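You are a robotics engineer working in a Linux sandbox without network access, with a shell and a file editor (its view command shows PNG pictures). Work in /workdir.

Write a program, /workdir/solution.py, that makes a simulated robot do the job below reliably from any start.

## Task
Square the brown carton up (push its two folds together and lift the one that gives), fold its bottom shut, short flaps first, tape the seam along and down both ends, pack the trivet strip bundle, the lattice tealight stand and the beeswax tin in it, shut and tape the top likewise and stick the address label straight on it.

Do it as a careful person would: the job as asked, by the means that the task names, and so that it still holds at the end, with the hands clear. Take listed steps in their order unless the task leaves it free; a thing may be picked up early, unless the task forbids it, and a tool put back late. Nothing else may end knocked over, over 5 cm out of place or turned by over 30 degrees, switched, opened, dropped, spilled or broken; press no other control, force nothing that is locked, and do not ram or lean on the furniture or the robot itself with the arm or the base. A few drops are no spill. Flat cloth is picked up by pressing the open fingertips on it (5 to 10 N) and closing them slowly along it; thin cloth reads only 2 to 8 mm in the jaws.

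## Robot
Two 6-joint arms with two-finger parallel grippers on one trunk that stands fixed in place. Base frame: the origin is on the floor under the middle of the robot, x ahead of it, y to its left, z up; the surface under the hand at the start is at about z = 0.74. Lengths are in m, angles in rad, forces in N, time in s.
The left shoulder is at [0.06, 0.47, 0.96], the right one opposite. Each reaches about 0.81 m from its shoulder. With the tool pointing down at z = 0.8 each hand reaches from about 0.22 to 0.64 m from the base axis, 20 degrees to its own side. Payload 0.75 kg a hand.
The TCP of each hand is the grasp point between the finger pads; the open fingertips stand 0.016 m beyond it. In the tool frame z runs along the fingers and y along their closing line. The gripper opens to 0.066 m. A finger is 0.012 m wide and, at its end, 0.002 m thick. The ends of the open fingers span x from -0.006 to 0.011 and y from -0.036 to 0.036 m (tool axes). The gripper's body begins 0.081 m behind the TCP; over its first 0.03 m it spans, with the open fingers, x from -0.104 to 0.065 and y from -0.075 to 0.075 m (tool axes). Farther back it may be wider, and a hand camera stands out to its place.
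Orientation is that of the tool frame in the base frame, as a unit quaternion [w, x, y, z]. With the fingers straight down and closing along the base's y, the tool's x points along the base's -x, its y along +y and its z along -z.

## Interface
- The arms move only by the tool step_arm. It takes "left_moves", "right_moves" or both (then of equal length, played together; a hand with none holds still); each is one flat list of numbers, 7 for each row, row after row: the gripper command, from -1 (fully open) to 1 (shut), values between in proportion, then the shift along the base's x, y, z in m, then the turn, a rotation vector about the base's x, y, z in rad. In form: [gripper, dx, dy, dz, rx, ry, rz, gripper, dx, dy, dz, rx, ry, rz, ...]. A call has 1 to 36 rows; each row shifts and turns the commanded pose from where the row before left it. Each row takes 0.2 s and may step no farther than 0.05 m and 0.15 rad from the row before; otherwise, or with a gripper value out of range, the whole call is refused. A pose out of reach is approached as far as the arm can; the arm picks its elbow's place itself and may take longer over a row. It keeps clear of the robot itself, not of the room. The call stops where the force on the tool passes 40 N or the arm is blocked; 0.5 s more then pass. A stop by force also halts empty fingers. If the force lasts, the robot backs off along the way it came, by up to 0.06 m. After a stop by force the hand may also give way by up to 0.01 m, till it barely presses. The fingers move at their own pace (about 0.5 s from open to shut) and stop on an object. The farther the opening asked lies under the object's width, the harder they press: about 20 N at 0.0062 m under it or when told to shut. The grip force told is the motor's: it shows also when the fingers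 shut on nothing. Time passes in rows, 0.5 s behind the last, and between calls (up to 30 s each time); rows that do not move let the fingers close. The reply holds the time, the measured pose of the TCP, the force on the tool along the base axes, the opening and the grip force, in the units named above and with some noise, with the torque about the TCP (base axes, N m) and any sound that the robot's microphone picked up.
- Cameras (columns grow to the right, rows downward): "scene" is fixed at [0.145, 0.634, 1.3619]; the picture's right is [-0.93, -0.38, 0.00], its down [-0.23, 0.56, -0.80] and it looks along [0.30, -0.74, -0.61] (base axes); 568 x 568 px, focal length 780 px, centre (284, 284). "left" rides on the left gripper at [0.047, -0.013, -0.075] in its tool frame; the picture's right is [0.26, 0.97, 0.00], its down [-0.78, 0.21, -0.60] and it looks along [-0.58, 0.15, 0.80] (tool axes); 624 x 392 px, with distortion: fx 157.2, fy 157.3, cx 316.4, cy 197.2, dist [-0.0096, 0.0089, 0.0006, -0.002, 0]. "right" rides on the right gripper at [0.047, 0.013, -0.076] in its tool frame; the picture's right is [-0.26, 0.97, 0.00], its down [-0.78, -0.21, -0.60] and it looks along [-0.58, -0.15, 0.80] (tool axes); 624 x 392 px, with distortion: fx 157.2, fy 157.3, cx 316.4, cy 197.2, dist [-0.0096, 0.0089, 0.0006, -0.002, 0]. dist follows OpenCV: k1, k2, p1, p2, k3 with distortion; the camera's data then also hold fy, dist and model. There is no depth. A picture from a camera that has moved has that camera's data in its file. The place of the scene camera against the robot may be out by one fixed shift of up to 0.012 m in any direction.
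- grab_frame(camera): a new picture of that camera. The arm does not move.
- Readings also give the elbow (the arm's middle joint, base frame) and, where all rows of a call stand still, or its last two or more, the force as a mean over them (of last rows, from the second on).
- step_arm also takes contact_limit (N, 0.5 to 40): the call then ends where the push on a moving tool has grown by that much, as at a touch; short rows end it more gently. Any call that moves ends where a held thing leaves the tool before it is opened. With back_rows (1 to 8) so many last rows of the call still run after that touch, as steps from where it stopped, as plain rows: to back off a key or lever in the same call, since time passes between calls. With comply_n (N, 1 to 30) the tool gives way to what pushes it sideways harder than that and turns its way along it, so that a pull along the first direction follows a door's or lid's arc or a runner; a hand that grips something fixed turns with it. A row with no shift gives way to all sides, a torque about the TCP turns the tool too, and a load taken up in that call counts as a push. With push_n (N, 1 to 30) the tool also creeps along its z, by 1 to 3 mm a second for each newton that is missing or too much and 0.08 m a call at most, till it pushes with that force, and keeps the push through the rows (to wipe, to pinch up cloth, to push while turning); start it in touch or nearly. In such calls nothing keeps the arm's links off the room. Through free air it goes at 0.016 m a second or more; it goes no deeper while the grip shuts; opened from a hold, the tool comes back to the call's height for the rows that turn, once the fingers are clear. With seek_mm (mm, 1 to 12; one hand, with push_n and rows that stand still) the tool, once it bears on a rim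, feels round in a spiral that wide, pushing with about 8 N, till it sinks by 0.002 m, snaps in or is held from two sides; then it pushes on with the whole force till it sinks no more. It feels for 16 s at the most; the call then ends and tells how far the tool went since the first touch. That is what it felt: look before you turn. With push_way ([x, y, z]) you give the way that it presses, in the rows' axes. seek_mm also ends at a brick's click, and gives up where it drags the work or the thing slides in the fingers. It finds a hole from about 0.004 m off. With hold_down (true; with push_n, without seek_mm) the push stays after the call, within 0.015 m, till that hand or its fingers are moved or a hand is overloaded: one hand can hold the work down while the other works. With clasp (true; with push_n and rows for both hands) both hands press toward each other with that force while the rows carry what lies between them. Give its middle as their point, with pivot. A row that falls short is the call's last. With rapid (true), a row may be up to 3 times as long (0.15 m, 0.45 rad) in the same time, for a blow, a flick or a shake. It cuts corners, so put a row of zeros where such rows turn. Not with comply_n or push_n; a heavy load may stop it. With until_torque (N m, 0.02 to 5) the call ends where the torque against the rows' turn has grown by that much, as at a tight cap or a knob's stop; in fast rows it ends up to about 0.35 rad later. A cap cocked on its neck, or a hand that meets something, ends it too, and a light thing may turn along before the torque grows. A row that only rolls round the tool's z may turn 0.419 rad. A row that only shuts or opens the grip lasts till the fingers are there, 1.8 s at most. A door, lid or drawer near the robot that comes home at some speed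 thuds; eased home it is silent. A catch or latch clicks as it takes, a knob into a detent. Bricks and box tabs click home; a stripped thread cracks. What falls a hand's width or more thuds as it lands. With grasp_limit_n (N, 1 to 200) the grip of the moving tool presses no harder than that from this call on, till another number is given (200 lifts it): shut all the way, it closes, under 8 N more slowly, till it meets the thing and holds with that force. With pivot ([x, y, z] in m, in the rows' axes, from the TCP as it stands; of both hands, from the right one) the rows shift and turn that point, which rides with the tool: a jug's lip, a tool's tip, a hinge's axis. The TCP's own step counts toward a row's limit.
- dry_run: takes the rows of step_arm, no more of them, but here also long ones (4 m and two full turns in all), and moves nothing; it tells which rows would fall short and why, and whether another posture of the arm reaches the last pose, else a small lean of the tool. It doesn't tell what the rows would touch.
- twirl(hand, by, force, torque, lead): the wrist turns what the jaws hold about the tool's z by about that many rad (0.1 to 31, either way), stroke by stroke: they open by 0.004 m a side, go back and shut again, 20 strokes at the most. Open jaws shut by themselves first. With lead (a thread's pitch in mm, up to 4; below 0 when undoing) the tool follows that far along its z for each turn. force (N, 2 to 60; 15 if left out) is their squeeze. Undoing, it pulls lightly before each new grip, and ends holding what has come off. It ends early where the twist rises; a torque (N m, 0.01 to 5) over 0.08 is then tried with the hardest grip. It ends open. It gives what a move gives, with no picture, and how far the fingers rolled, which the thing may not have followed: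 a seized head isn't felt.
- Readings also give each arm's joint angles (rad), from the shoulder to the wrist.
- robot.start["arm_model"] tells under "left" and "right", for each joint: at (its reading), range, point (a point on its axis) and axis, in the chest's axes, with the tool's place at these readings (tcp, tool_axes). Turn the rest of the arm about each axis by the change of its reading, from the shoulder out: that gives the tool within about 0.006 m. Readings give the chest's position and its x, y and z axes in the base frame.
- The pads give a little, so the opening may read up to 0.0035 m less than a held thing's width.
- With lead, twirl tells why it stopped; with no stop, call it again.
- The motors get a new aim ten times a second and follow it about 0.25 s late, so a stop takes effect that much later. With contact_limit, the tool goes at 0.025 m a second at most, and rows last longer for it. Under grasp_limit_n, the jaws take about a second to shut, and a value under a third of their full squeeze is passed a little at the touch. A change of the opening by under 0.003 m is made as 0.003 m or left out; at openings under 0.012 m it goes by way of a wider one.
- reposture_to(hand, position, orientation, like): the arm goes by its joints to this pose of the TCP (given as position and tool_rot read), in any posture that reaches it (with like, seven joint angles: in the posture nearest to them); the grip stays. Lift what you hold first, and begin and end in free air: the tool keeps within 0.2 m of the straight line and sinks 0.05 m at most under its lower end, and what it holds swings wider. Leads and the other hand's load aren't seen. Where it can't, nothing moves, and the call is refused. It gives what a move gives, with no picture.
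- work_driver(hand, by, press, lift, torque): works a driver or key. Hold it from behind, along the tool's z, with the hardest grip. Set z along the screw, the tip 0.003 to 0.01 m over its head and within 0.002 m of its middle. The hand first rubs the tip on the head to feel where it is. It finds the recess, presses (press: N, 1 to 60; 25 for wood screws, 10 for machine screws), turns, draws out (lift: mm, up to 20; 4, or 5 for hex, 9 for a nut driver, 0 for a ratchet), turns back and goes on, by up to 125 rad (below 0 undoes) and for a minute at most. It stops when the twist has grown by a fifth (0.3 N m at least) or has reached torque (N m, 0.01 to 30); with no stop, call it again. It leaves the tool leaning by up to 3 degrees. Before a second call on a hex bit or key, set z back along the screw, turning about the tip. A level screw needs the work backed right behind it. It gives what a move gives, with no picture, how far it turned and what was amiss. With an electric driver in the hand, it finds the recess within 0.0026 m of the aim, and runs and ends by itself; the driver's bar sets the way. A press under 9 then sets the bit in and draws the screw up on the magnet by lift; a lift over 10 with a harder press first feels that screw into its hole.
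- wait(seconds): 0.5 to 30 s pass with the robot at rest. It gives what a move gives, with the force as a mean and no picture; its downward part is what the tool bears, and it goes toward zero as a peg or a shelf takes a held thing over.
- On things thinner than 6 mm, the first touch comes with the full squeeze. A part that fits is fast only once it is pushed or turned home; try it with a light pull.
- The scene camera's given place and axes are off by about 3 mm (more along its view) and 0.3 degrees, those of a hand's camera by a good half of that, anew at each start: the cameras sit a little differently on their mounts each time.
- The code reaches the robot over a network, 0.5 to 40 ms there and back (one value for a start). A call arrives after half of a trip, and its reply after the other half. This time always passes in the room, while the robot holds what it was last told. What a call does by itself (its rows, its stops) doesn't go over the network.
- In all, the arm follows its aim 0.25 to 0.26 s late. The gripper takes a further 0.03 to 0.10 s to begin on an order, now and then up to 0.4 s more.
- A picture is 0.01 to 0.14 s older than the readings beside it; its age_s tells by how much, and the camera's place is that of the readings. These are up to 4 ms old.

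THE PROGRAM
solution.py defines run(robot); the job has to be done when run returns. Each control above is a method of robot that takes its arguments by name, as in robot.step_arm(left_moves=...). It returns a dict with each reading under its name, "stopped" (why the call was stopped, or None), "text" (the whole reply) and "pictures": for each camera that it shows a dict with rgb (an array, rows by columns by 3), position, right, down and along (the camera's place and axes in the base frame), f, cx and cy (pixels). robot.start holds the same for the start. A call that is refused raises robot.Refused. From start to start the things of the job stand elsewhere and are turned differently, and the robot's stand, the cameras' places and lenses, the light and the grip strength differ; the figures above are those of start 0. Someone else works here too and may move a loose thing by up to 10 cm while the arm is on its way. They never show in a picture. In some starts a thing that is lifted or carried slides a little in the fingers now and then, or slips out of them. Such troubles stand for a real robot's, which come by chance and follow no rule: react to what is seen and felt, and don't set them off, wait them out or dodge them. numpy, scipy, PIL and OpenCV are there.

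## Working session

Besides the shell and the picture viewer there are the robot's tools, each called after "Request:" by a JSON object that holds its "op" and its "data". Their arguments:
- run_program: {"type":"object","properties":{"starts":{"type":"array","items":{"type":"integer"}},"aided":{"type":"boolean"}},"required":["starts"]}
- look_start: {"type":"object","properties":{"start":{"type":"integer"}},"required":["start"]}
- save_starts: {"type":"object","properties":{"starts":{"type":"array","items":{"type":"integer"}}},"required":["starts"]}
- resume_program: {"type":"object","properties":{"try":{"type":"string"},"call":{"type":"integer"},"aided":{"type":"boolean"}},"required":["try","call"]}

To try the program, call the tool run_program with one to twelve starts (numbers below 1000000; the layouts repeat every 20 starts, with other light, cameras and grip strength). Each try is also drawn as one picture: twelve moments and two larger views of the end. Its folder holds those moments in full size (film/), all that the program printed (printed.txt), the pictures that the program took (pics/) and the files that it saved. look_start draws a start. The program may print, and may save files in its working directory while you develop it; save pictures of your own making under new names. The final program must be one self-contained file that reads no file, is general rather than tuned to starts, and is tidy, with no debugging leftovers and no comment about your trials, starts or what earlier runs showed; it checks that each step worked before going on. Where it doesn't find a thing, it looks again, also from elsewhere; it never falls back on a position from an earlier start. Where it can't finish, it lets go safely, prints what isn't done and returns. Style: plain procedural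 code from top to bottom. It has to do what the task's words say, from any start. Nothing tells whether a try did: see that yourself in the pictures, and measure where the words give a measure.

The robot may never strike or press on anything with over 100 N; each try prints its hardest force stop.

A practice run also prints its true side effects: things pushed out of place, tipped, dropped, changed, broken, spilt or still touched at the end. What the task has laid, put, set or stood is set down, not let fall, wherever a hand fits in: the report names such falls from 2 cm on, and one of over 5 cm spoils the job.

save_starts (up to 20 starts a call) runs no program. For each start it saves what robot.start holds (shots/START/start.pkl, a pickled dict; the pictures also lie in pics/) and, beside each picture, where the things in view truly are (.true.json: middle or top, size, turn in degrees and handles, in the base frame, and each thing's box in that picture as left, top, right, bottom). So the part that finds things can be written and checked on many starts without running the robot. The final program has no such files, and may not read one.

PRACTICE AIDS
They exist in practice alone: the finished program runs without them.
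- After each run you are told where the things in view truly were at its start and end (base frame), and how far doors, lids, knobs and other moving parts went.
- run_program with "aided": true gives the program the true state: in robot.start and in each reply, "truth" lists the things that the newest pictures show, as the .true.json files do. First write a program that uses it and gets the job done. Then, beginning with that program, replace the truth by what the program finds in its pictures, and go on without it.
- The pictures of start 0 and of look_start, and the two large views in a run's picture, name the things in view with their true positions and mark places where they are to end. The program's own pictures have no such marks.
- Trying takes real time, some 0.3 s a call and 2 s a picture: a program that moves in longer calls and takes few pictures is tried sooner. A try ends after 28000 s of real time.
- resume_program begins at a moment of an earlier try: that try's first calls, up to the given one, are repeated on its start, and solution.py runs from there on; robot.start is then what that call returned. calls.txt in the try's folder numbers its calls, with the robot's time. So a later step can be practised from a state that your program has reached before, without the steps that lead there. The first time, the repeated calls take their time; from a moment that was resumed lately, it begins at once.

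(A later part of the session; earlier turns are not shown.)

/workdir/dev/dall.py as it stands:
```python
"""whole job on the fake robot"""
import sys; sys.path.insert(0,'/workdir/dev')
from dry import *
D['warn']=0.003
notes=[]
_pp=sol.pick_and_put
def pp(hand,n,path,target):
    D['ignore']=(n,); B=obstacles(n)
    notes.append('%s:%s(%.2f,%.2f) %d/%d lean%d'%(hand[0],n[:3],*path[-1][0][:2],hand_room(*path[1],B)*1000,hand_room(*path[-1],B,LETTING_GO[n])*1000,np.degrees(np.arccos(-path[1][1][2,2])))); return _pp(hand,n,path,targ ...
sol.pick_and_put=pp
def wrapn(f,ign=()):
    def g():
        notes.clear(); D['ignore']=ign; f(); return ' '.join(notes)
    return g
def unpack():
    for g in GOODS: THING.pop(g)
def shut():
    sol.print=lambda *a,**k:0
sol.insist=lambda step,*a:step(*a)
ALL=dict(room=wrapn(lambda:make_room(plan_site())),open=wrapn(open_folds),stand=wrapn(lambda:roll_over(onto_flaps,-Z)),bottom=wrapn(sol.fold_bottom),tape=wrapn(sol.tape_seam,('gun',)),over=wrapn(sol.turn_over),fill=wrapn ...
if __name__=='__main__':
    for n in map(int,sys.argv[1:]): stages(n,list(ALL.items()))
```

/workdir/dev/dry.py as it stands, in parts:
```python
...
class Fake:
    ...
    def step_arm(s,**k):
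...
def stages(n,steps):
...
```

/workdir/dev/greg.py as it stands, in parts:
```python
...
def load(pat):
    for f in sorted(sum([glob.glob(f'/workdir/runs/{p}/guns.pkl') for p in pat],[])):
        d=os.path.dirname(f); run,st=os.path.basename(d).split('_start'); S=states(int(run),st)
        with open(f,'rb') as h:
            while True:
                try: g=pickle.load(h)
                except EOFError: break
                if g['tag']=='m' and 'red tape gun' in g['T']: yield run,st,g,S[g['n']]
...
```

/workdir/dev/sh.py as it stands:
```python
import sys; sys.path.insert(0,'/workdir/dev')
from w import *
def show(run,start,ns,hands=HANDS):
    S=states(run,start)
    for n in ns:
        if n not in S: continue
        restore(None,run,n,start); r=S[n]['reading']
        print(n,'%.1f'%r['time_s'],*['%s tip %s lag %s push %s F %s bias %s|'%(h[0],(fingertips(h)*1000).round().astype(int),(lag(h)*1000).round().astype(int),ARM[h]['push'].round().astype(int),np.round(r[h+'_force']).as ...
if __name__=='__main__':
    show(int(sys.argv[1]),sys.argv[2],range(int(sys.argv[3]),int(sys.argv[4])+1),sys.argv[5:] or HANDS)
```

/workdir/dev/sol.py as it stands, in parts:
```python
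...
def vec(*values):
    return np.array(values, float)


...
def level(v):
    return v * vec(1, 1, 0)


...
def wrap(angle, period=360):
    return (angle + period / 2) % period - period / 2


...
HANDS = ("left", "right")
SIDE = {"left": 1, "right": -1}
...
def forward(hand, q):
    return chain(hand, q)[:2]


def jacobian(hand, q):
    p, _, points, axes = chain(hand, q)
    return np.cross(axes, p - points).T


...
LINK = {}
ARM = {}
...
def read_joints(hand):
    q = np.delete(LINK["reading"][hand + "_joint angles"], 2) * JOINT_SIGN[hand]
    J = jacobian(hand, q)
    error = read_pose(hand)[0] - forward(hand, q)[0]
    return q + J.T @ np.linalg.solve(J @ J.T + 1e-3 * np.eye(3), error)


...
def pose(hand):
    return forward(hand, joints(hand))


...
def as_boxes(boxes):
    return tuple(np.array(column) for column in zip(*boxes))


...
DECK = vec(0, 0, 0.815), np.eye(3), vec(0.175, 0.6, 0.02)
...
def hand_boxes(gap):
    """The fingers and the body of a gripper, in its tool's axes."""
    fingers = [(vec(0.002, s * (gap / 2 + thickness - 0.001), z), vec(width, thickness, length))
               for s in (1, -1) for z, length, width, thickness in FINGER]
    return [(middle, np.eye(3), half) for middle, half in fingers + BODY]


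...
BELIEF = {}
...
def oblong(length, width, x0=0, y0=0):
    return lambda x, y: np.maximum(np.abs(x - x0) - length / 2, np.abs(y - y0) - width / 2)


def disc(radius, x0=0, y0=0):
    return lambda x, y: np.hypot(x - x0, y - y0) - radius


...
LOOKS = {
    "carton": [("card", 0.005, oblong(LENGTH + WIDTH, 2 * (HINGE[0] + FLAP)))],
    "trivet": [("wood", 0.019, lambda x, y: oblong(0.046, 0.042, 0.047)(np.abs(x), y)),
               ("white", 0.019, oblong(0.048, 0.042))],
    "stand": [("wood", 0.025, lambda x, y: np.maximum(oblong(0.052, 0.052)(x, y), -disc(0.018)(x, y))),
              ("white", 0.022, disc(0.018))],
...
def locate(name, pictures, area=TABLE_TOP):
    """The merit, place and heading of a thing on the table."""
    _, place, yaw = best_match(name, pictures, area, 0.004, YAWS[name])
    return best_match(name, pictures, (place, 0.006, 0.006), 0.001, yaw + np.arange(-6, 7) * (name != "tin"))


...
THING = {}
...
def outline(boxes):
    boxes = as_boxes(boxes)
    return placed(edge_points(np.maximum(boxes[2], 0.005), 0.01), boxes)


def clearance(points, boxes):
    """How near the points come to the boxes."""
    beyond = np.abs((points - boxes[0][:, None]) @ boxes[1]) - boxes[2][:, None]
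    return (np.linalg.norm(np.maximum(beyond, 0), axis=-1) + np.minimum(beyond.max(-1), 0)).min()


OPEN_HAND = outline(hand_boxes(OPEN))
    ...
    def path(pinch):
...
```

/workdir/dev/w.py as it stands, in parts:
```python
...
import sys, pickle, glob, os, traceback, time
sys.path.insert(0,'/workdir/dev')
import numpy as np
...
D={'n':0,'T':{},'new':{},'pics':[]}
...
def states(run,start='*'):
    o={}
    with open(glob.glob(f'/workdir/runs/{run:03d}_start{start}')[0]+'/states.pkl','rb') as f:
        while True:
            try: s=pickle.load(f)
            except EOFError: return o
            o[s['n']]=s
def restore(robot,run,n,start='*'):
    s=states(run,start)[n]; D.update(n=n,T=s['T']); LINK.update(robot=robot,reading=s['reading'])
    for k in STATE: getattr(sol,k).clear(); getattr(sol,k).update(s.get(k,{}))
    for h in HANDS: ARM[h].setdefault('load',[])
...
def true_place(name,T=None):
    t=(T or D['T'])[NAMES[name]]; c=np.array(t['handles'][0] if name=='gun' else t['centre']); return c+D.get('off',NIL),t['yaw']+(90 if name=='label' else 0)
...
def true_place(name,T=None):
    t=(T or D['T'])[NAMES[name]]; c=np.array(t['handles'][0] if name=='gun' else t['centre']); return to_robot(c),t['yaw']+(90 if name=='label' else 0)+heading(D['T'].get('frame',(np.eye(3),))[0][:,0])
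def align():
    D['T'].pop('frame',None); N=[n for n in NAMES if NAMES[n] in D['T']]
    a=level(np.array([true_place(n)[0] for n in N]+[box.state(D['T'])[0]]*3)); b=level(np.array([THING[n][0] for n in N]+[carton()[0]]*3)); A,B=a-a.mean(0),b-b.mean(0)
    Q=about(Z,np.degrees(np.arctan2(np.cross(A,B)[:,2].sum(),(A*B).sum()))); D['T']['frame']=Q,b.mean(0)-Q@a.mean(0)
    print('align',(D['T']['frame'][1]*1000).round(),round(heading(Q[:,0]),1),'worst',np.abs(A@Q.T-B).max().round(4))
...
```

```bash
cd /workdir; cat > dev/sreg.py <<'E'
"""offline check of locate() on all stored surveys"""
import sys; sys.path.insert(0,'/workdir/dev')
from w import *
import json, w
from multiprocessing import Pool
def pictures(run,st,lo=0,hi=10**9,S=None):
    d='/workdir/runs/%03d_start%s'%(run,st); S=S or states(run,st)
    ns=[int(l.split()[0]) for l in open(d+'/calls.txt') if 'grab_frame' in l]
    fs=[f for f in sorted(glob.glob(d+'/pics/*.png'),key=lambda f:int(os.path.basename(f).split('_')[0])) if not os.path.basename(f).startswith('000')]
    out=[]
    for n,f in zip(ns,fs):
        if lo<=n<=hi:
            shot=json.load(open(f[:-3]+'json')); shot['rgb']=cv2.imread(f)[...,::-1].copy(); cam=f.split('_')[-1][:-4]
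            LINK['reading']=S[n]['reading']; ARM.update(S[n]['ARM']); [ARM[h].setdefault('load',[]) for h in HANDS]
            c=sol.call; sol.call=lambda *a,**k:{'pictures':{cam:shot}}; out.append({**w._take(cam),'n':n}); sol.call=c
    return out
def surveyed(run,st):
    S=states(run,st); n=min(k for k in S if len(S[k]['THING'])>=6)
    s=S[n]; BELIEF.update(s['BELIEF']); D['T']=dict(s['T']); THING.update(s['THING']); align_quiet()
    return pictures(run,st,0,n,S)
def align_quiet():
    import io,contextlib
    with contextlib.redirect_stdout(io.StringIO()): align()
CASES=[(int(os.path.basename(d)[:3]),d.split('start')[1]) for d in sorted(glob.glob('/workdir/runs/06[56]_*')+glob.glob('/workdir/runs/08[5-7]_*'))]
E
cat > /tmp/c.py <<'E'
import sys; sys.path.insert(0,'/workdir/dev')
from sreg import *
ring=lambda x,y:np.maximum(oblong(0.052,0.052)(x,y),-oblong(0.04,0.04)(x,y))
V={'now':LOOKS['stand'],
 'b':[('wood',0.038,ring),('wood',0.004,ring),('white',0.022,disc(0.018))],
 'c':[('wood',0.038,ring),('wood',0.02,ring),('wood',0.004,ring),('white',0.022,disc(0.018))],
 'd':[('wood',0.038,ring),('white',0.022,disc(0.018))],}
def one(c):
    try: P=surveyed(*c)
    except Exception as e: return c,repr(e)
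    p,y=true_place('stand'); o=[]
    for k,v in V.items():
        sol.LOOKS['stand']=v; m,q,yy=locate('stand',P); o.append((m,np.linalg.norm(level(q-p))*1000,wrap(yy-y,90)))
    return c,o
with Pool(2) as P: R=P.map(one,CASES)
for c,o in R: print(*c,o if isinstance(o,str) else ' | '.join('%.2f %2.0f %3.0f'%r for r in o))
E
time OMP_NUM_THREADS=1 python3 /tmp/c.py
```

```text
65 20 KeyError('THING')
65 21 KeyError('THING')
65 23 KeyError('THING')
65 24 KeyError('THING')
65 26 KeyError('THING')
65 27 KeyError('THING')
65 28 KeyError('THING')
65 30 KeyError('THING')
65 31 KeyError('THING')
65 34 KeyError('THING')
65 36 KeyError('THING')
65 37 KeyError('THING')
66 22 0.41  1   2 | 0.38  1  -1 | 0.39  1  -1 | 0.43  1   1
66 25 0.52  1  -8 | 0.46  1  -2 | 0.44  1  -2 | 0.54  1  -2
66 29 0.52  1  -4 | 0.46  1  -0 | 0.45  1  -1 | 0.53  1  -0
66 32 0.45  0  22 | 0.41  2  -1 | 0.41  2  -1 | 0.47  1  -1
66 33 0.53  1 -38 | 0.46  1   0 | 0.44  1   0 | 0.55  1  -1
66 35 0.55  1  -0 | 0.48  1  -0 | 0.47  1  -0 | 0.55  1  -0
66 38 0.44  1 -12 | 0.40  2  -1 | 0.38  1  -6 | 0.47  2  -1
66 39 0.41  2   8 | 0.39  1   2 | 0.37  1   3 | 0.45  2  -1
85 41 0.53  1   0 | 0.44  1   0 | 0.44  1   0 | 0.51  1   0
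85 42 0.55  0   2 | 0.45  0  -1 | 0.44  0  -1 | 0.54  0   1
85 46 0.50  1  -6 | 0.44  1   0 | 0.42  1  -2 | 0.52  1   0
85 47 0.34  2  18 | 0.33  2  -0 | 0.32  2   3 | 0.35  2  -0
85 50 0.56  1  13 | 0.45  1  -1 | 0.45  0   0 | 0.54  2   7
85 53 0.49  1 -38 | 0.43  1   0 | 0.41  1   0 | 0.51  2  -2
86 25 0.52  1  -8 | 0.46  1  -2 | 0.44  1  -2 | 0.54  1  -2
86 32 0.47  0  22 | 0.42  1  -1 | 0.42  1  -1 | 0.49  1  -1
86 41 0.54  1   0 | 0.44  1   0 | 0.44  1   0 | 0.51  1   0
86 46 0.50  1  -6 | 0.44  1   0 | 0.43  1  -2 | 0.52  1   0
86 47 0.33  3  18 | 0.31  2  -0 | 0.30  2   3 | 0.33  2  -0
86 50 0.56  0  13 | 0.45  0   0 | 0.45  0   0 | 0.55  1   1
87 25 0.52  1  -8 | 0.46  1  -2 | 0.44  1  -2 | 0.54  1  -2
87 32 0.45  1  22 | 0.41  1  -1 | 0.42  1  -1 | 0.47  1  -1
87 43 0.53  1   1 | 0.44  1   0 | 0.43  1  -1 | 0.53  1   1
87 46 0.50  1  -6 | 0.44  1   0 | 0.42  1  -2 | 0.52  1   0
87 47 0.34  1  18 | 0.34  2  -0 | 0.33  2  -0 | 0.36  2  -0
87 50 0.54  1  13 | 0.44  0   0 | 0.43  0   7 | 0.53  1   1
real	0m29.003s
user	0m54.361s
sys	0m1.501s
```

```bash
cd /workdir; cat > /tmp/c.py <<'E'
import sys; sys.path.insert(0,'/workdir/dev')
from sreg import *
ring=lambda x,y:np.maximum(oblong(0.052,0.052)(x,y),-oblong(0.04,0.04)(x,y))
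V={'now':LOOKS['stand'],
 'b':[('wood',0.038,ring),('wood',0.004,ring),('white',0.022,disc(0.018))],
 'd':[('wood',0.038,ring),('white',0.022,disc(0.018))],}
def one(c):
    P=surveyed(*c); p,y=true_place('stand'); L=[]; o=[]
    for k,v in V.items():
        sol.LOOKS['stand']=v
        o.append(max(locate('stand',P,(true_place(n)[0],0.05 if n!='tin' else .02,0.05 if n!='tin' else .02))[0] if np.linalg.norm(true_place(n)[0]-p)>0.1 else 0 for n in('trivet','tin','label')))
    L.append('false '+' '.join('%.2f'%v for v in o))
    S=states(*c); fr=D['T']['frame']
    for n,s in S.items():
        if n<29 or s['reading']['time_s']!=S[n-1]['reading']['time_s'] or 'stand' not in s['THING']: continue
        BELIEF.update(s['BELIEF']); LINK['reading']=s['reading']
        for h in HANDS:
            d=pose(h)[0]-s['THING']['stand'][0]
            if np.hypot(*d[:2])<0.02 and d[2]<0.87 and not s['THING']['stand'][0][2]:
                pics=pictures(*c,n,n,S); D['T']=dict(s['T'],frame=fr); p,y=true_place('stand'); o=[]
                for k,v in V.items():
                    sol.LOOKS['stand']=v; m,q,yy=locate('stand',pics,(s['THING']['stand'][0],.02,.02)); o.append('%.2f %2.0f %3.0f'%(m,np.linalg.norm(level(q-p))*1000,wrap(yy-y,90)))
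                L.append('n%d '%n+' | '.join(o))
    return c,L
with Pool(2) as P: R=P.map(one,[c for c in CASES if c[0]>85])
for c,o in R: print(*c,'   '.join(o))
E
time OMP_NUM_THREADS=1 python3 /tmp/c.py
```

```text
86 25 false 0.23 0.17 0.21
86 32 false 0.25 0.15 0.24
86 41 false 0.23 0.15 0.21   n442 0.67  1  -9 | 0.59  1  -1 | 0.72  1  -1
86 46 false 0.23 0.15 0.20   n50 0.70  2   0 | 0.59  1   0 | 0.73  1   0
86 47 false 0.22 0.16 0.20   n54 0.82  1  -0 | 0.74  1   1 | 0.86  2   1   n60 0.42  4  -0 | 0.42  2  -0 | 0.49  2  -0
86 50 false 0.25 0.17 0.23   n33 0.50  3  -2 | 0.47  2  -2 | 0.54  3  -2
87 25 false 0.23 0.17 0.21
87 32 false 0.25 0.15 0.23   n553 0.58  2  -2 | 0.53  1  -1 | 0.62  2  -1   n578 0.73  1  -1 | 0.66  0  -1 | 0.76  1  -1
87 43 false 0.24 0.16 0.23   n32 0.49  5   0 | 0.44  3   0 | 0.52  3   0   n506 0.62  1 -45 | 0.57  1   0 | 0.71  1   0   n511 0.42  3   0 | 0.44  3   0 | 0.41  3  -1   n518 0.63  5   0 | 0.54  3   0 | 0.66  3   1   n541 0.77  3  -1 | 0.65  2  -1 | 0.77  3  -1
87 46 false 0.23 0.15 0.20   n52 0.69  2   0 | 0.58  1  -1 | 0.72  1   0
87 47 false 0.23 0.16 0.21
87 50 false 0.25 0.17 0.24   n33 0.52  3  -2 | 0.48  2  -2 | 0.56  3  -2   n507 0.37  1  -2 | 0.39  0  -2 | 0.37  1  -2   n524 0.66  1  -2 | 0.53  1  -2 | 0.64  2   0
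real	0m13.254s
user	0m24.868s
sys	0m0.925s
```

```bash
cd /workdir; dev/f 87 50 | sed -n '/roll_over call 3[0-9][0-9]/,$p' | grep -v "heard" | cut -c1-140 | head -75; python3 dev/sh.py 87 50 571 576
```

```text
MARK roll_over call 356 t 712.2
roll_over n=361 0.320 -0.110 0.815 yaw 89 c 90 f 1 0 1 -0 90 90 90 90 | err 0 -0 1 a 0.1 c 0
 felt {'left': -0.0010107589308326129 'right': 0.0016449386385126961}
 held ['left' [2 -1 -0] 'right' [1 -0 2]]
roll_over n=374 0.321 -0.113 0.794 yaw 89 c 90 f 0 -1 -0 -4 90 90 90 90 | err -2 -1 1 a 1.1 c 0
MARK roll_over call 374 t 744.3
approach n=381 0.324 -0.113 0.793 yaw 90 c 90 f 0 0 0 -1 90 90 90 90 | err 1 -0 0 a 0.3 c 0
turn_carton n=391 0.317 -0.171 0.793 yaw 92 c 90 f 0 0 0 -1 90 90 90 90 | err 1 -0 0 a 0.4 c 0
MARK turn_carton call 391 t 779.9
approach n=395 0.317 -0.172 0.793 yaw 91 c 90 f 1 0 1 -1 90 91 90 91 | err 1 -1 0 a 0.4 c 0
 lever -5 [3.4 [11 3 -6] 4.0 [-6 1 -3]]
 lever -12 [5.0 [10 4 -6] 5.7 [-6 1 -4]]
 lever -19 [5.0 [4 4 -10] 5.7 [-3 -0 -5]]
 lever -26 [4.9 [5 5 -10] 5.2 [-2 -0 -5]]
 lever -32 [4.6 [6 5 -11] 5.4 [-4 -0 -5]]
 lever -39 [4.8 [11 5 -8] 5.4 [-4 -0 -5]]
 lever -46 [5.1 [12 4 -6] 6.6 [-6 -0 -4]]
 lever -53 [4.4 [3 3 -6] 5.7 [-2 -3 -6]]
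 lever -59 [3.9 [3 3 -4] 4.4 [-2 -1 -5]]
 lever -66 [3.2 [4 3 -5] 3.5 [-2 -1 -5]]
 lever -73 [3.1 [5 3 -3] 2.8 [-3 -1 -4]]
 lever -80 [2.8 [6 3 -3] 2.8 [-3 -1 -3]]
 lever -86 [2.2 [7 2 -3] 3.1 [-2 0 -1]]
 lever -93 [1.9 [7 2 -2] 2.6 [-2 -0 -2]]
 lever -100 [1.5 [7 2 -2] 2.2 [-2 -0 -2]]
splay n=420 0.321 -0.171 0.792 yaw 90 c 90 f -54 1 -61 -0 90 91 90 92 | err 0 -0 -0 a 0.2 c 0
MARK splay call 420 t 845.7
MARK carry:trivet -> False call 421 t 851.3
 put left trivet from [0.358 0.223 0.763] to [0.28 0.025 0.763] ok
MARK carry:trivet -> True call 443 t 885.2
 put right trivet from [0.277 0.023 0.763] to [0.344 -0.188 0.778] ok
MARK carry:trivet -> True call 464 t 919.8
MARK carry:tin -> False call 464 t 919.8
 put left tin from [0.257 0.264 0.762] to [0.28 0.025 0.762] ok
MARK carry:tin -> True call 481 t 955.8
 put right tin from [0.279 0.021 0.763] to [0.283 -0.136 0.781] ok
MARK carry:tin -> True call 503 t 998.5
MARK carry:stand -> False call 503 t 998.5
 put left stand from [0.26 0.203 0.779] to [0.26 0.025 0.779] ok
MARK carry:stand -> True call 519 t 1027.2
 put right stand from [0.262 0.025 0.779] to [0.282 -0.205 0.798] ok
MARK carry:stand -> True call 543 t 1071.5
approach n=547 0.321 -0.172 0.791 yaw 90 c 90 f -54 1 -61 0 90 92 90 92 | err 0 -1 -1 a 0.4 c 0
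 lever -54 [0.0 [-6 0 2] 0.0 [3 -2 2]]
 lever -47 [0.6 [-9 -0 -1] 0.0 [3 -3 2]]
 lever -41 [1.4 [-9 -1 0] 0.5 [4 -3 1]]
 lever -34 [1.8 [-6 -0 2] 1.9 [5 -3 1]]
 lever -27 [2.5 [-6 -0 2] 1.6 [3 -3 1]]
 lever -21 [2.7 [-1 0 3] 2.2 [4 -2 1]]
 lever -14 [2.8 [2 1 5] 2.4 [3 -2 2]]
 lever -7 [3.3 [1 2 4] 1.7 [0 -1 2]]
 lever 0 [3.8 [4 3 3] 2.1 [2 -0 1]]
 lever 6 [4.7 [4 4 2] 2.0 [0 0 1]]
 lever 13 [5.1 [7 4 1] 1.9 [0 0 1]]
unsplay n=568 0.314 -0.174 0.791 yaw 85 c 90 f 2 1 -7 0 90 92 90 92 | err 1 -1 -2 a 0.4 c 0
MARK unsplay call 568 t 1107.3
approach n=571 0.314 -0.175 0.792 yaw 85 c 90 f 2 0 -7 -0 90 92 90 92 | err 1 -1 -0 a 0.2 c 0
 STOP 575 step_arm stopped in row 9 left hand: the force on the tool passed its limit at 41 N the readings are from after the stop; the comm
Trying again as a move was cut short stopped in row 9 left hand: the force on the tool passed its limit at 41 N the readings are from after 
 RETRY at call 575 ['crease_short_flaps' 1595 'play' 314 'follow' 288 'send' 265]
look_from_above n=587 0.322 -0.181 0.792 yaw 90 c 90 f 4 1 -8 1 90 92 90 92 | err 1 -2 -0 a 0.2 c 0
approach n=591 0.322 -0.181 0.792 yaw 90 c 90 f 4 0 -7 1 90 92 90 92 | err 1 -2 -0 a 0.4 c 0
 STOP 596 step_arm stopped in row 8 left hand: the force on the tool passed its limit at 40 N the readings are from after the stop; the comm
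Trying again as a move was cut short stopped in row 8 left hand: the force on the tool passed its limit at 40 N the readings are from after 
 RETRY at call 596 ['crease_short_flaps' 1595 'play' 314 'follow' 288 'send' 265]
look_from_above n=608 0.333 -0.185 0.793 yaw 89 c 90 f 4 -1 -7 1 90 92 90 92 | err 1 -2 1 a 0.2 c 0
approach n=612 0.333 -0.184 0.792 yaw 89 c 90 f 4 -0 -7 1 90 91 90 91 | err 1 -2 -0 a 0.4 c 0
 STOP 615 step_arm stopped in row 9 left hand: the force on the tool passed its limit at 40 N the readings are from after the stop; the comm
Trying again as a move was cut short stopped in row 9 left hand: the force on the tool passed its limit at 40 N the readings are from after 
 RETRY at call 615 ['crease_short_flaps' 1595 'play' 314 'follow' 288 'send' 265]
look_from_above n=627 0.346 -0.187 0.792 yaw 88 c 90 f 4 1 -8 1 90 92 90 91 | err 1 -1 -0 a 0.2 c 0
approach n=631 0.346 -0.187 0.793 yaw 88 c 90 f 4 1 -8 1 90 91 90 91 | err 1 -1 0 a 0.3 c 0
 STOP 634 step_arm stopped in row 10 left hand: the force on the tool passed its limit at 40 N the readings are from after the stop; the com
Stopped as a move was cut short stopped in row 10 left hand: the force on the tool passed its limit at 40 N the readings are from after the 
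 RETRY at call 634 ['fold_shut' 2125 'insist' 2110 'crease_short_flaps' 1595 'play' 314 'follow' 288 'send' 265]
571 1115.5 l tip [309 -52 949] lag [-3 -2  5] push [0 0 0] F [-4  7 -1] bias [  0 -28  -1]| r tip [ 321 -296  953] lag [5 2 8] push [0 0 0] F [6 0 0] bias [ -3 -16  -6]|
572 1118.7 l tip [312 -55 922] lag [ 0 -1  3] push [0 0 0] F [0 1 2] bias [  0 -28  -1]| r tip [ 315 -296  920] lag [-1  1  1] push [0 0 0] F [ 1 -1  4] bias [ -3 -16  -6]|
573 1119.6 l tip [311 -54 884] lag [-1 -1  3] push [0 0 0] F [ 1 -1  3] bias [  0 -26   1]| r tip [ 314 -296  883] lag [-1  1  2] push [0 0 0] F [2 0 3] bias [ -5 -13  -6]|
574 1120.4 l tip [312 -53 880] lag [ 0  1 -2] push [0 0 0] F [ 1 -2  3] bias [  1 -19   2]| r tip [ 314 -296  883] lag [-1  1  1] push [0 0 0] F [1 0 3] bias [-5 -9 -6]|
575 1122.7 l tip [342 -67 854] lag [34 32 41] push [ 0  4 -3] F [  6 -10  -2] bias [  1 -19   2]| r tip [ 332 -286  861] lag [ 12 -35  49] push [ 0 -4 -3] F [3 2 0] bias [-5 -9 -6]|
576 1124.3 l tip [342 -54 913] lag [-1 -3 13] push [0 0 0] F [ 5 -9 -2] bias [  1 -19   2]| r tip [ 331 -286  862] lag [-1  0  0] push [0 0 0] F [3 0 0] bias [-5 -9 -6]|
```

View /workdir/runs/087_start50/film.png

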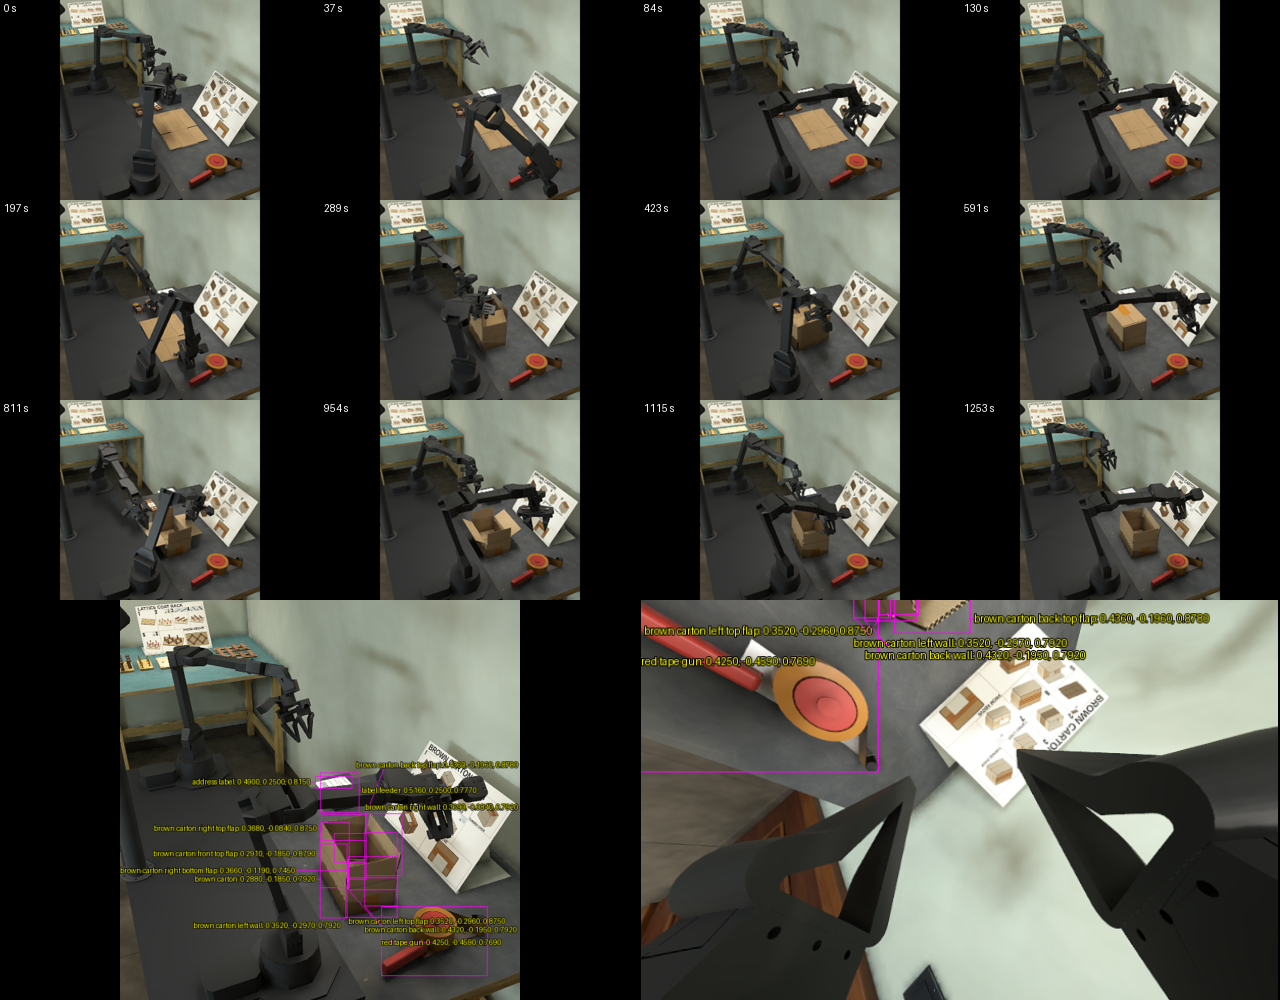

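```bash
cd /workdir; python3 dev/sh.py 87 25 314 320 left; python3 - <<'E'
import sys; sys.path.insert(0,'/workdir/dev')
from w import *
for st,ns in (('25',range(315,320)),):
    S=states(87,st)
    for n in ns:
        restore(None,87,n,st); a=ARM['left']; print(n,'q aim',a['q'].round(2),'read',read_joints('left').round(2),'sent',a['sent'][0].round(3),'elbow',LINK['reading']['left_elbow'],'zero',BELIEF['x'][:6].round(3))
    print(S[318]['reading']['text'][-700:])
E
grep -h "would meet" runs/*/printed.txt | cut -c1-220 | sort | uniq -c | sort -rn | head; grep -n "body" dev/dry.py | head
```

```text
314 636.8 l tip [398 -64 860] lag [ 3  0 -2] push [ 0 -7  0] F [ 8 -1 -5] bias [ -1 -12 -12]|
315 638.5 l tip [395 -65 942] lag [ 0  0 -7] push [ 0 -7  0] F [ 6 -1 -5] bias [ -1 -12 -12]|
316 642.0 l tip [274 -62 926] lag [ 2 -2 -2] push [ 0 -7  0] F [ 5 -1 -6] bias [ -1 -12 -12]|
317 644.0 l tip [274 -64 838] lag [ 2 -3  3] push [ 0 -7  0] F [-2 11  4] bias [ -1 -12 -12]|
318 645.0 l tip [275 -64 833] lag [ 3 -3 17] push [ 0 -7  0] F [-2 11  4] bias [ -1 -12 -12]|
319 646.3 l tip [267 -47 872] lag [ -7 -13  12] push [0 0 0] F [ 3 -5 -6] bias [ -1 -12 -12]|
320 648.1 l tip [267 -46 990] lag [ -7 -12  13] push [0 0 0] F [-1 -1 -5] bias [ -1 -12 -12]|
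315 q aim [-0.76  0.7   1.6   1.   -1.03 -2.24] read [-0.79  0.72  1.6   1.06 -1.05 -2.2 ] sent [ 0.358 -0.066  0.957] elbow [0.2311, 0.2971, 1.145] zero [ 0.03  -0.007 -0.003 -0.055  0.017 -0.032]
316 q aim [-0.99  0.47  1.97  0.83 -0.81 -0.5 ] read [-1.02  0.48  1.96  0.89 -0.83 -0.48] sent [ 0.237 -0.058  0.944] elbow [0.1611, 0.3059, 1.1981] zero [ 0.03  -0.007 -0.003 -0.055  0.017 -0.032]
317 q aim [-0.99  0.73  1.93  0.71 -0.97 -0.3 ] read [-1.02  0.73  1.93  0.76 -0.99 -0.27] sent [ 0.239 -0.063  0.85 ] elbow [0.189, 0.261, 1.1432] zero [ 0.03  -0.007 -0.003 -0.055  0.017 -0.032]
318 q aim [-0.99  0.78  1.92  0.69 -1.   -0.28] read [-1.02  0.75  1.92  0.75 -0.99 -0.27] sent [ 0.239 -0.063  0.832] elbow [0.1899, 0.2601, 1.1401] zero [ 0.03  -0.007 -0.003 -0.055  0.017 -0.032]
319 q aim [-0.94  0.62  2.04  0.74 -1.   -0.31] read [-1.    0.63  2.02  0.79 -1.01 -0.27] sent [ 0.253 -0.025  0.872] elbow [0.1811, 0.2809, 1.1681] zero [ 0.03  -0.007 -0.003 -0.055  0.017 -0.032]
: [0.1899, 0.2601, 1.1401]
left hand out of reach, approached as far as the arm can: row 2 (row 2: the arm would meet the robot's body; short by 0.004 m and 0.0 rad)
right_position: [0.2753, -0.3001, 0.8238]
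right_tool_rot: [0.43, -0.542, 0.567, 0.447]
right_force: [-2.4, -7.3, 8.8]
right_moment: [0.0, 0.19, 0.19]
right_finger_gap: 0.032
right_grip_force: 0.3
right_joint angles: [-0.113, 0.62, 0.0, 2.545, -1.677, -1.335, 0.019]
right_elbow: [0.281, -0.495, 1.1701]
left joints allow a turn about the tool's z of: [0.0, -2.443]
right joints allow a turn about the tool's z of: [2.967, -1.396]
chest position: [0.0001, 0.0001, 0.9601]
chest axes: [[1.0, 0.0, 0.0], [0.0, 1.0, 0.0], [0.0, 0.0, 1.0]]
      1    STOP 318 step_arm None ["left hand out of reach, approached as far as the arm can: row 2 (row 2: the arm would meet the robot's body; short by 0.004 m and 0.0 rad)"]
      1    SHORT 393 left hand ou n: row 1 (row 1: the arm would meet the robot's body; short by 0.006 m and 0.0 rad)
      1    SHORT 388 right hand o an: row 3 (row 3: the arm would meet the robot's body; short by 0.034 m and 0.105 rad)
46:        if r.log: v=np.array([l[2:] for l in r.log]); o+=' |%s room %.0f%s lim %.2f r %.2f hh %.0f body %.0f'%(name,v[:,0].min()*1000,r.log[v[:,0].argmin()][1][0],v[:,1].min(),v[:,2].max(),v[:,3].min()*1000,v[:,4].min()*1000)+(' @'+r.log[v[:,0].argmin()][0] if v[:,0].min()<D.get('warn',0.012) else '')
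```

```bash
cd /workdir; cp solution.py /tmp/main_solution.py; cat > solution.py <<'E'
import numpy as np, re
def run(robot):
    def mv(*rows):
        r=robot.step_arm(left_moves=[v for d in rows for v in (-1,*d,0,0,0)])
        print(len(rows),np.round(r['left_position'],4),[l[:260] for l in r['text'].split('\n') if 'reach' in l or 'command' in l]); return r
    z=(0,0,0); f=(0.03,0,0); b=(-0.03,0,0)
    mv(f,f,z); mv(b,b,z)
    print('middle rows short'); mv(*[f]*8,*[b]*8,z)
    mv(f,f,z); mv(b,b,z)
    print('last row short'); mv(*[f]*8); mv(*[b]*8,z)
    mv(f,f,z); mv(b,b,z)
    print('.\n'*3+' '*3000)
E
```

```text
(no output)
```

Request:
{"op": "run_program", "data": {"starts": [0], "aided": true}}

```text
start 0: the program ran to its end; ended at 12 s after 9 calls; force stops 0; side effects: none; picture: runs/088_start0/film.png
truly, at the start (base frame, m): brown carton middle [0.432, -0.167, 0.742], turned -102.0 degrees; trivet strip bundle middle [0.407, 0.17, 0.749], turned 53.0 degrees; brown carton inside top [0.389, -0.158, 0.813], turned -102.0 degrees; lattice tealight stand middle [0.354, 0.036, 0.76], turned -85.0 degrees; beeswax tin middle [0.269, 0.103, 0.75], turned -73.0 degrees; address label middle [0.556, 0.117, 0.815], turned -61.0 degrees; brown carton left wall middle [0.439, -0.132, 0.748], turned to 2.0 degrees (shut 90.0, open 0.0); brown carton front bottom flap middle [0.348, -0.149, 0.742], turned to 0.0 degrees (shut 90.0, open 0.0); brown carton left bottom flap middle [0.359, -0.116, 0.748], turned to 0.0 degrees (shut 90.0, open 0.0); brown carton back wall middle [0.404, -0.304, 0.751], turned to 178.0 degrees (shut 90.0, open 0.0); brown carton back bottom flap middle [0.319, -0.286, 0.751], turned to 0.0 degrees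 (shut 90.0, open 0.0); brown carton left top flap middle [0.52, -0.149, 0.748], turned to 0.0 degrees (shut 90.0, open 0.0); brown carton front top flap middle [0.517, -0.184, 0.742], turned to 0.0 degrees (shut 90.0, open 0.0); brown carton back top flap middle [0.488, -0.321, 0.751], turned to 0.0 degrees (shut 90.0, open 0.0); leaflet middle [0.658, -0.192, 0.873], turned -97.0 degrees; red tape gun middle [0.449, -0.543, 0.769], turned 7.0 degrees
truly, at the end (base frame, m): brown carton middle [0.432, -0.167, 0.742], turned -102.0 degrees; trivet strip bundle middle [0.407, 0.17, 0.749], turned 53.0 degrees; brown carton inside top [0.389, -0.158, 0.813], turned -102.0 degrees; lattice tealight stand middle [0.354, 0.036, 0.76], turned -85.0 degrees; beeswax tin middle [0.269, 0.103, 0.75], turned -73.0 degrees; address label middle [0.556, 0.117, 0.815], turned -61.0 degrees; brown carton left wall middle [0.439, -0.132, 0.748], turned to 2.0 degrees (shut 90.0, open 0.0); brown carton front bottom flap middle [0.348, -0.149, 0.742], turned to 0.0 degrees (shut 90.0, open 0.0); brown carton left bottom flap middle [0.359, -0.116, 0.748], turned to 0.0 degrees (shut 90.0, open 0.0); brown carton back wall middle [0.404, -0.304, 0.751], turned to 178.0 degrees (shut 90.0, open 0.0); brown carton back bottom flap middle [0.319, -0.286, 0.751], turned to 0.0 degrees (shut 90.0, open 0.0); brown carton left top flap middle [0.52, -0.149, 0.748], turned to 0.0 degrees (shut 90.0, open 0.0); brown carton front top flap middle [0.517, -0.184, 0.742], turned to 0.0 degrees (shut 90.0, open 0.0); brown carton back top flap middle [0.488, -0.321, 0.751], turned to 0.0 degrees (shut 90.0, open 0.0); leaflet middle [0.658, -0.192, 0.873], turned -97.0 degrees; red tape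 gun middle [0.449, -0.543, 0.769], turned 7.0 degrees
truly, parts that move: brown carton left wall turns from 90 (shut) to 0 (open) degrees: 2 at the start, 2 to 2 on the way, 2 at the end; brown carton front bottom flap turns from 90 (shut) to 0 (open) degrees: 0 at the start, 0 to 0 on the way, 0 at the end; brown carton left bottom flap turns from 90 (shut) to 0 (open) degrees: 0 at the start, 0 to 0 on the way, 0 at the end; brown carton back wall turns from 90 (shut) to 0 (open) degrees: 178 at the start, 178 to 178 on the way, 178 at the end; brown carton back bottom flap turns from 90 (shut) to 0 (open) degrees: 0 at the start, 0 to 0 on the way, 0 at the end; brown carton left top flap turns from 90 (shut) to 0 (open) degrees: 0 at the start, 0 to 0 on the way, 0 at the end; brown carton front top flap turns from 90 (shut) to 0 (open) degrees: 0 at the start, 0 to 0 on the way, 0 at the end; brown carton back top flap turns from 90 (shut) to 0 (open) degrees: 0 at the start, 0 to 0 on the way, 0 at the end
```

```bash
cd /workdir; cp /tmp/main_solution.py solution.py; dev/f 88 0 | cut -c1-400; grep -v '^[ .]*$' runs/088_start0/printed.txt | grep reach | cut -c1-400
```

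```text
3 [0.3371 0.0803 1.0575] []
3 [0.2807 0.0777 1.0521] []
middle rows short
17 [0.4069 0.0792 1.0558] ['left hand out of reach approached as far as the arm can: row 5 row 5: the arm is stretched; short by 0.021 m and 0.0 rad']
3 [0.4073 0.079 1.0575] ['left hand out of reach approached as far as the arm can: row 1 row 1: the arm is stretched; short by 0.029 m and 0.0 rad']
3 [0.3511 0.0775 1.0514] []
last row short
8 [0.4098 0.0809 1.0528] ['left hand out of reach approached as far as the arm can: row 3 row 3: the arm is stretched; short by 0.027 m and 0.0 rad']
9 [0.1729 0.0786 1.0548] []
3 [0.2289 0.0824 1.0579] []
3 [0.173 0.0785 1.0545] []
17 [0.4069 0.0792 1.0558] ['left hand out of reach, approached as far as the arm can: row 5 (row 5: the arm is stretched; short by 0.021 m and 0.0 rad)']
3 [0.4073 0.079  1.0575] ['left hand out of reach, approached as far as the arm can: row 1 (row 1: the arm is stretched; short by 0.029 m and 0.0 rad)']
8 [0.4098 0.0809 1.0528] ['left hand out of reach, approached as far as the arm can: row 3 (row 3: the arm is stretched; short by 0.027 m and 0.0 rad)']
```

```bash
cd /workdir; cat dev/dry.py; python3 - <<'E'
import sys; sys.path.insert(0,'/workdir/dev')
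from w import *
restore(None,87,318,'25'); p,R=ARM['left']['sent']; print(R.round(2))
for dz in (0.018,0.004,0):
    pts=outline(hand_boxes(0.032))@R.T+p+dz*Z; print(dz,clearance(pts,as_boxes([DECK])))
E
```

```text
"""kinematic stand-in for the robot"""
from w import *
import w, json
class Fake:
    class Refused(Exception): pass
    def __init__(s,n):
        s.start=pickle.load(open(f'/workdir/shots/{n}/start.pkl','rb')); LINK['reading']=s.start; s.q={h:read_joints(h) for h in HANDS}; s.c={h:forward(h,s.q[h]) for h in HANDS}; s.g={h:OPEN for h in HANDS}; s.t=0; s.lim=200; s.log=[]
    def reply(s):
        r=dict(stopped=None,text='',time_s=s.t)
        for h in HANDS:
            p,R=forward(h,s.q[h]); r.update({h+'_position':p,h+'_tool_rot':np.roll(Rotation.from_matrix(R).as_quat(),1),h+'_joint angles':np.insert(s.q[h]*JOINT_SIGN[h],2,0),h+'_finger_gap':s.g[h],h+'_force':NIL})
        return r
    def step_arm(s,**k):
        wh='/'.join('%s:%d'%(f.name,f.lineno) for f in traceback.extract_stack() if f.filename.endswith('sol.py') and f.name not in ('call','send','follow','play','go','shift','swing','travel'))[-40:]
        s.t+=0.5+0.2*max(len(k.get(h+'_moves',[]))//7 for h in HANDS)
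        for rows in zip(*[[(h,r) for r in np.reshape(k[h+'_moves'],(-1,7))] for h in HANDS if h+'_moves' in k]):
            for h,r in rows:
                s.c[h]=s.c[h][0]+r[1:4],rotation(r[4:])@s.c[h][1]; q=inverse(h,*s.c[h],s.q[h]); s.g[h]=(1-r[0])/2*OPEN+0.012*(k.get('grasp_limit_n',s.lim)<100)
                if q is not None: s.q[h]=q
                if BELIEF.get('x') is not None and THING:
                    a=hand_room(*forward(h,s.q[h]),obstacles('carton',*D.get('ignore',())),HP)
                    if h=='right' and GUN and D.get('gunroom',1): a=min(a,clearance(GP(s),obstacles('carton','gun')))
                    s.log.append((wh,h,a,min(*(s.q[h]-LOWEST),*(HIGHEST-s.q[h])),np.linalg.norm(chain(h,s.q[h])[2][4]-SHOULDER[h]),pair(s),hand_room(*forward(h,s.q[h]),carton_boxes(*carton()),HB)))
        s.lim=k.get('grasp_limit_n',s.lim); return s.reply()
    def reposture_to(s,hand,position,orientation,like):
        s.q[hand]=np.delete(like,2)*JOINT_SIGN[hand]; s.c[hand]=forward(hand,s.q[hand]); return s.reply()
    def wait(s,seconds): s.t+=seconds; return s.reply()
HP=outline(hand_boxes(0.05)); HB=outline(hand_boxes(0.0)[8:])
def GP(s):
    p,R=forward('right',s.q['right']); q,Q=in_hand(GUN['state']); return (GO@Q.T+q)@R.T+p
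GO=outline(GUN_BOXES)[::3]
def pair(s):
    p,R=forward('left',s.q['left']); return clearance(HP@R.T+p,as_boxes(moved(hand_boxes(s.g['right']),*forward('right',s.q['right']))))
L=pickle.load(open('/workdir/dev/layouts.pkl','rb'))
def setup(n):
    D['dry']=1; sol.SAG=np.zeros(6); sol.FRICTION=np.zeros(6); sol.STIFFNESS=vec(80,160,160,50,80,20)*1e4; r=Fake(n); THING.clear(); begin(r)
    travel({h:vec(*HOME[h],0,1.5,0) for h in HANDS}); THING.update(L[n][0]); expect(*L[n][1:],2); sol.print=lambda *a,**k:0
    sol.bare_spots=lambda p:0; sol.take=lambda c:None; sol.fit_carton=lambda p:1; sol.fit_label=lambda *a:NIL; GUN.clear(); sol.locate=lambda name,*a,**k:(1,*THING[name])
    return r
def stages(n,steps):
    r=setup(n); o='%2d'%n; t=time.time()
    for name,f in steps:
        r.log=[]
        try: x=f()
        except Exception as e: o+=' %s FAIL %s %s'%(name,e,[(t.name,t.lineno) for t in traceback.extract_tb(e.__traceback__)][2:4]); break
        if r.log: v=np.array([l[2:] for l in r.log]); o+=' |%s room %.0f%s lim %.2f r %.2f hh %.0f body %.0f'%(name,v[:,0].min()*1000,r.log[v[:,0].argmin()][1][0],v[:,1].min(),v[:,2].max(),v[:,3].min()*1000,v[:,4].min()*1000)+(' @'+r.log[v[:,0].argmin()][0] if v[:,0].min()<D.get('warn',0.012) else '')
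        if isinstance(x,str): o+=' '+x
    print(o,'(%.0fs)'%(time.time()-t))
[[ 0.1   0.99 -0.09]
 [ 0.16 -0.11 -0.98]
 [-0.98  0.08 -0.17]]
0.018 0.0019037938666056804
0.004 -0.0017068756902560989
0 -0.0017068756902560989
```

```bash
cd /workdir; cat > dev/ddeck.py <<'E'
import sys; sys.path.insert(0,'/workdir/dev')
from dall import *
K=vec(80,160,160,50,80,20); _f=sol.follow; W={}
def f(paths,**k):
    wh='/'.join('%s:%d'%(t.name,t.lineno) for t in traceback.extract_stack() if t.filename.endswith('sol.py') and t.name not in ('call','send','follow','play','go','shift','swing','travel','insist'))[-44:]
    for h,path in paths.items():
        for q,gap,push in path:
            c=q+jacobian(h,q).T@push/K; c[0]-=0.05*SIDE[h]; p,R=forward(h,c)
            d=clearance(OPEN_HAND@R.T+p,as_boxes([DECK]))
            if d<0.004: W[wh,h]=min(W.get((wh,h),1),d)
    return _f(paths,**k)
sol.follow=f
import io,contextlib
for n in map(int,sys.argv[1:]):
    W.clear()
    with contextlib.redirect_stdout(io.StringIO()): stages(n,list(ALL.items()))
    print(n,*['%s %s %.0f;'%(a,b[0],1000*d) for (a,b),d in W.items()])
E
export OMP_NUM_THREADS=1; (python3 dev/ddeck.py 5 10 > /tmp/a1.txt & python3 dev/ddeck.py 12 1 > /tmp/a2.txt; wait); cat /tmp/a1.txt /tmp/a2.txt | cut -c1-1500
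```

```text
5 open_folds:1438/drag:1414 l 1; open_folds:1438/drag:1416 l -2; turn_over:2144/roll_over:1504 l 3; turn_over:2144/roll_over:1505 l -6; turn_over:2144/roll_over:1506 l -4; turn_over:2144/roll_over:1507 l 1; 1954/bring:1253/carry:1175/pick_and_put:1215 l -7; 1954/bring:1253/carry:1175/pick_and_put:1218 l -7; 1954/bring:1253/carry:1175/pick_and_put:1227 l -7; pr>:1959/pack_one:1954/bring:1253/carry:1176 l -3; fold_shut:2126/turn:2115/turn_carton:1633 l 1; fold_shut:2126/turn:2115/turn_carton:1634 l 2; fold_shut:2126/turn:2115/turn_carton:1634 r -0; fold_shut:2128/turn:2115/turn_carton:1633 l -17; fold_shut:2128/turn:2115/turn_carton:1634 l -17; tape_seam:2138/turn:2115/turn_carton:1634 r -0; tape_seam:2138/turn:2115/turn_carton:1633 l -17; tape_seam:2138/turn:2115/turn_carton:1634 l -17;
10 turn_over:2144/roll_over:1504 l 3; turn_over:2144/roll_over:1505 l -2; turn_over:2144/roll_over:1506 l -0; fill:2150/splay:1900/lever:1882 l -10; 9/pack_one:1954/carry:1175/pick_and_put:1204 r 3; 9/pack_one:1954/carry:1175/pick_and_put:1205 r 3; 9/pack_one:1954/carry:1175/pick_and_put:1208 r 3; fold_shut:2126/turn:2115/turn_carton:1634 r -0; fold_shut:2128/turn:2115/turn_carton:1633 l -17; fold_shut:2128/turn:2115/turn_carton:1634 l -17; tape_seam:2138/turn:2115/turn_carton:1634 r -0; tape_seam:2138/turn:2115/turn_carton:1633 l -17; tape_seam:2138/turn:2115/turn_carton:1634 l -17;
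12 roll_over:1495 r -1; roll_over:1497 r -1; roll_over:1500 r 2; turn_over:2144/roll_over:1504 l 3; turn_over:2144/roll_over:1505 l -6; turn_over:2144/roll_over:1506 l -3; turn_over:2144/roll_over:1507 l 2; 9/pack_one:1953/carry:1175/pick_and_put:1204 r -4; 9/pack_one:1953/carry:1175/pick_and_put:1205 r -4; 9/pack_one:1954/carry:1175/pick_and_put:1204 r 2; 9/pack_one:1954/carry:1175/pick_and_put:1205 r 2; 9/pack_one:1954/carry:1175/pick_and_put:1208 r 2; fold_shut:2126/turn:2115/turn_carton:1633 l 2; fold_shut:2126/turn:2115/turn_carton:1634 l 2; fold_shut:2126/turn:2115/turn_carton:1634 r -0; fold_shut:2128/turn:2115/turn_carton:1633 l -17; fold_shut:2128/turn:2115/turn_carton:1634 l -17; tape_seam:2138/turn:2115/turn_carton:1634 r -0; tape_seam:2138/turn:2115/turn_carton:1633 l -17; tape_seam:2138/turn:2115/turn_carton:1634 l -17;
1 open_folds:1438/drag:1416 l 2; turn_over:2144/roll_over:1504 l 3; turn_over:2144/roll_over:1505 l -6; turn_over:2144/roll_over:1506 l -4; turn_over:2144/roll_over:1507 l 1; 1959/<genexpr>:1959/pack_one:1953/carry:1169 r -4; 9/pack_one:1953/carry:1175/pick_and_put:1200 r -4; 9/pack_one:1953/carry:1175/pick_and_put:1204 r -5; 9/pack_one:1953/carry:1175/pick_and_put:1205 r -5; 9/pack_one:1953/carry:1175/pick_and_put:1208 r -5; fold_shut:2126/turn:2115/turn_carton:1633 l 1; fold_shut:2126/turn:2115/turn_carton:1634 l 2; fold_shut:2126/turn:2115/turn_carton:1634 r -0; fold_shut:2128/turn:2115/turn_carton:1633 l -17; fold_shut:2128/turn:2115/turn_carton:1634 l -17; tape_seam:2138/turn:2115/turn_carton:1634 r -0; tape_seam:2138/turn:2115/turn_carton:1633 l -17; tape_seam:2138/turn:2115/turn_carton:1634 l -17;
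```

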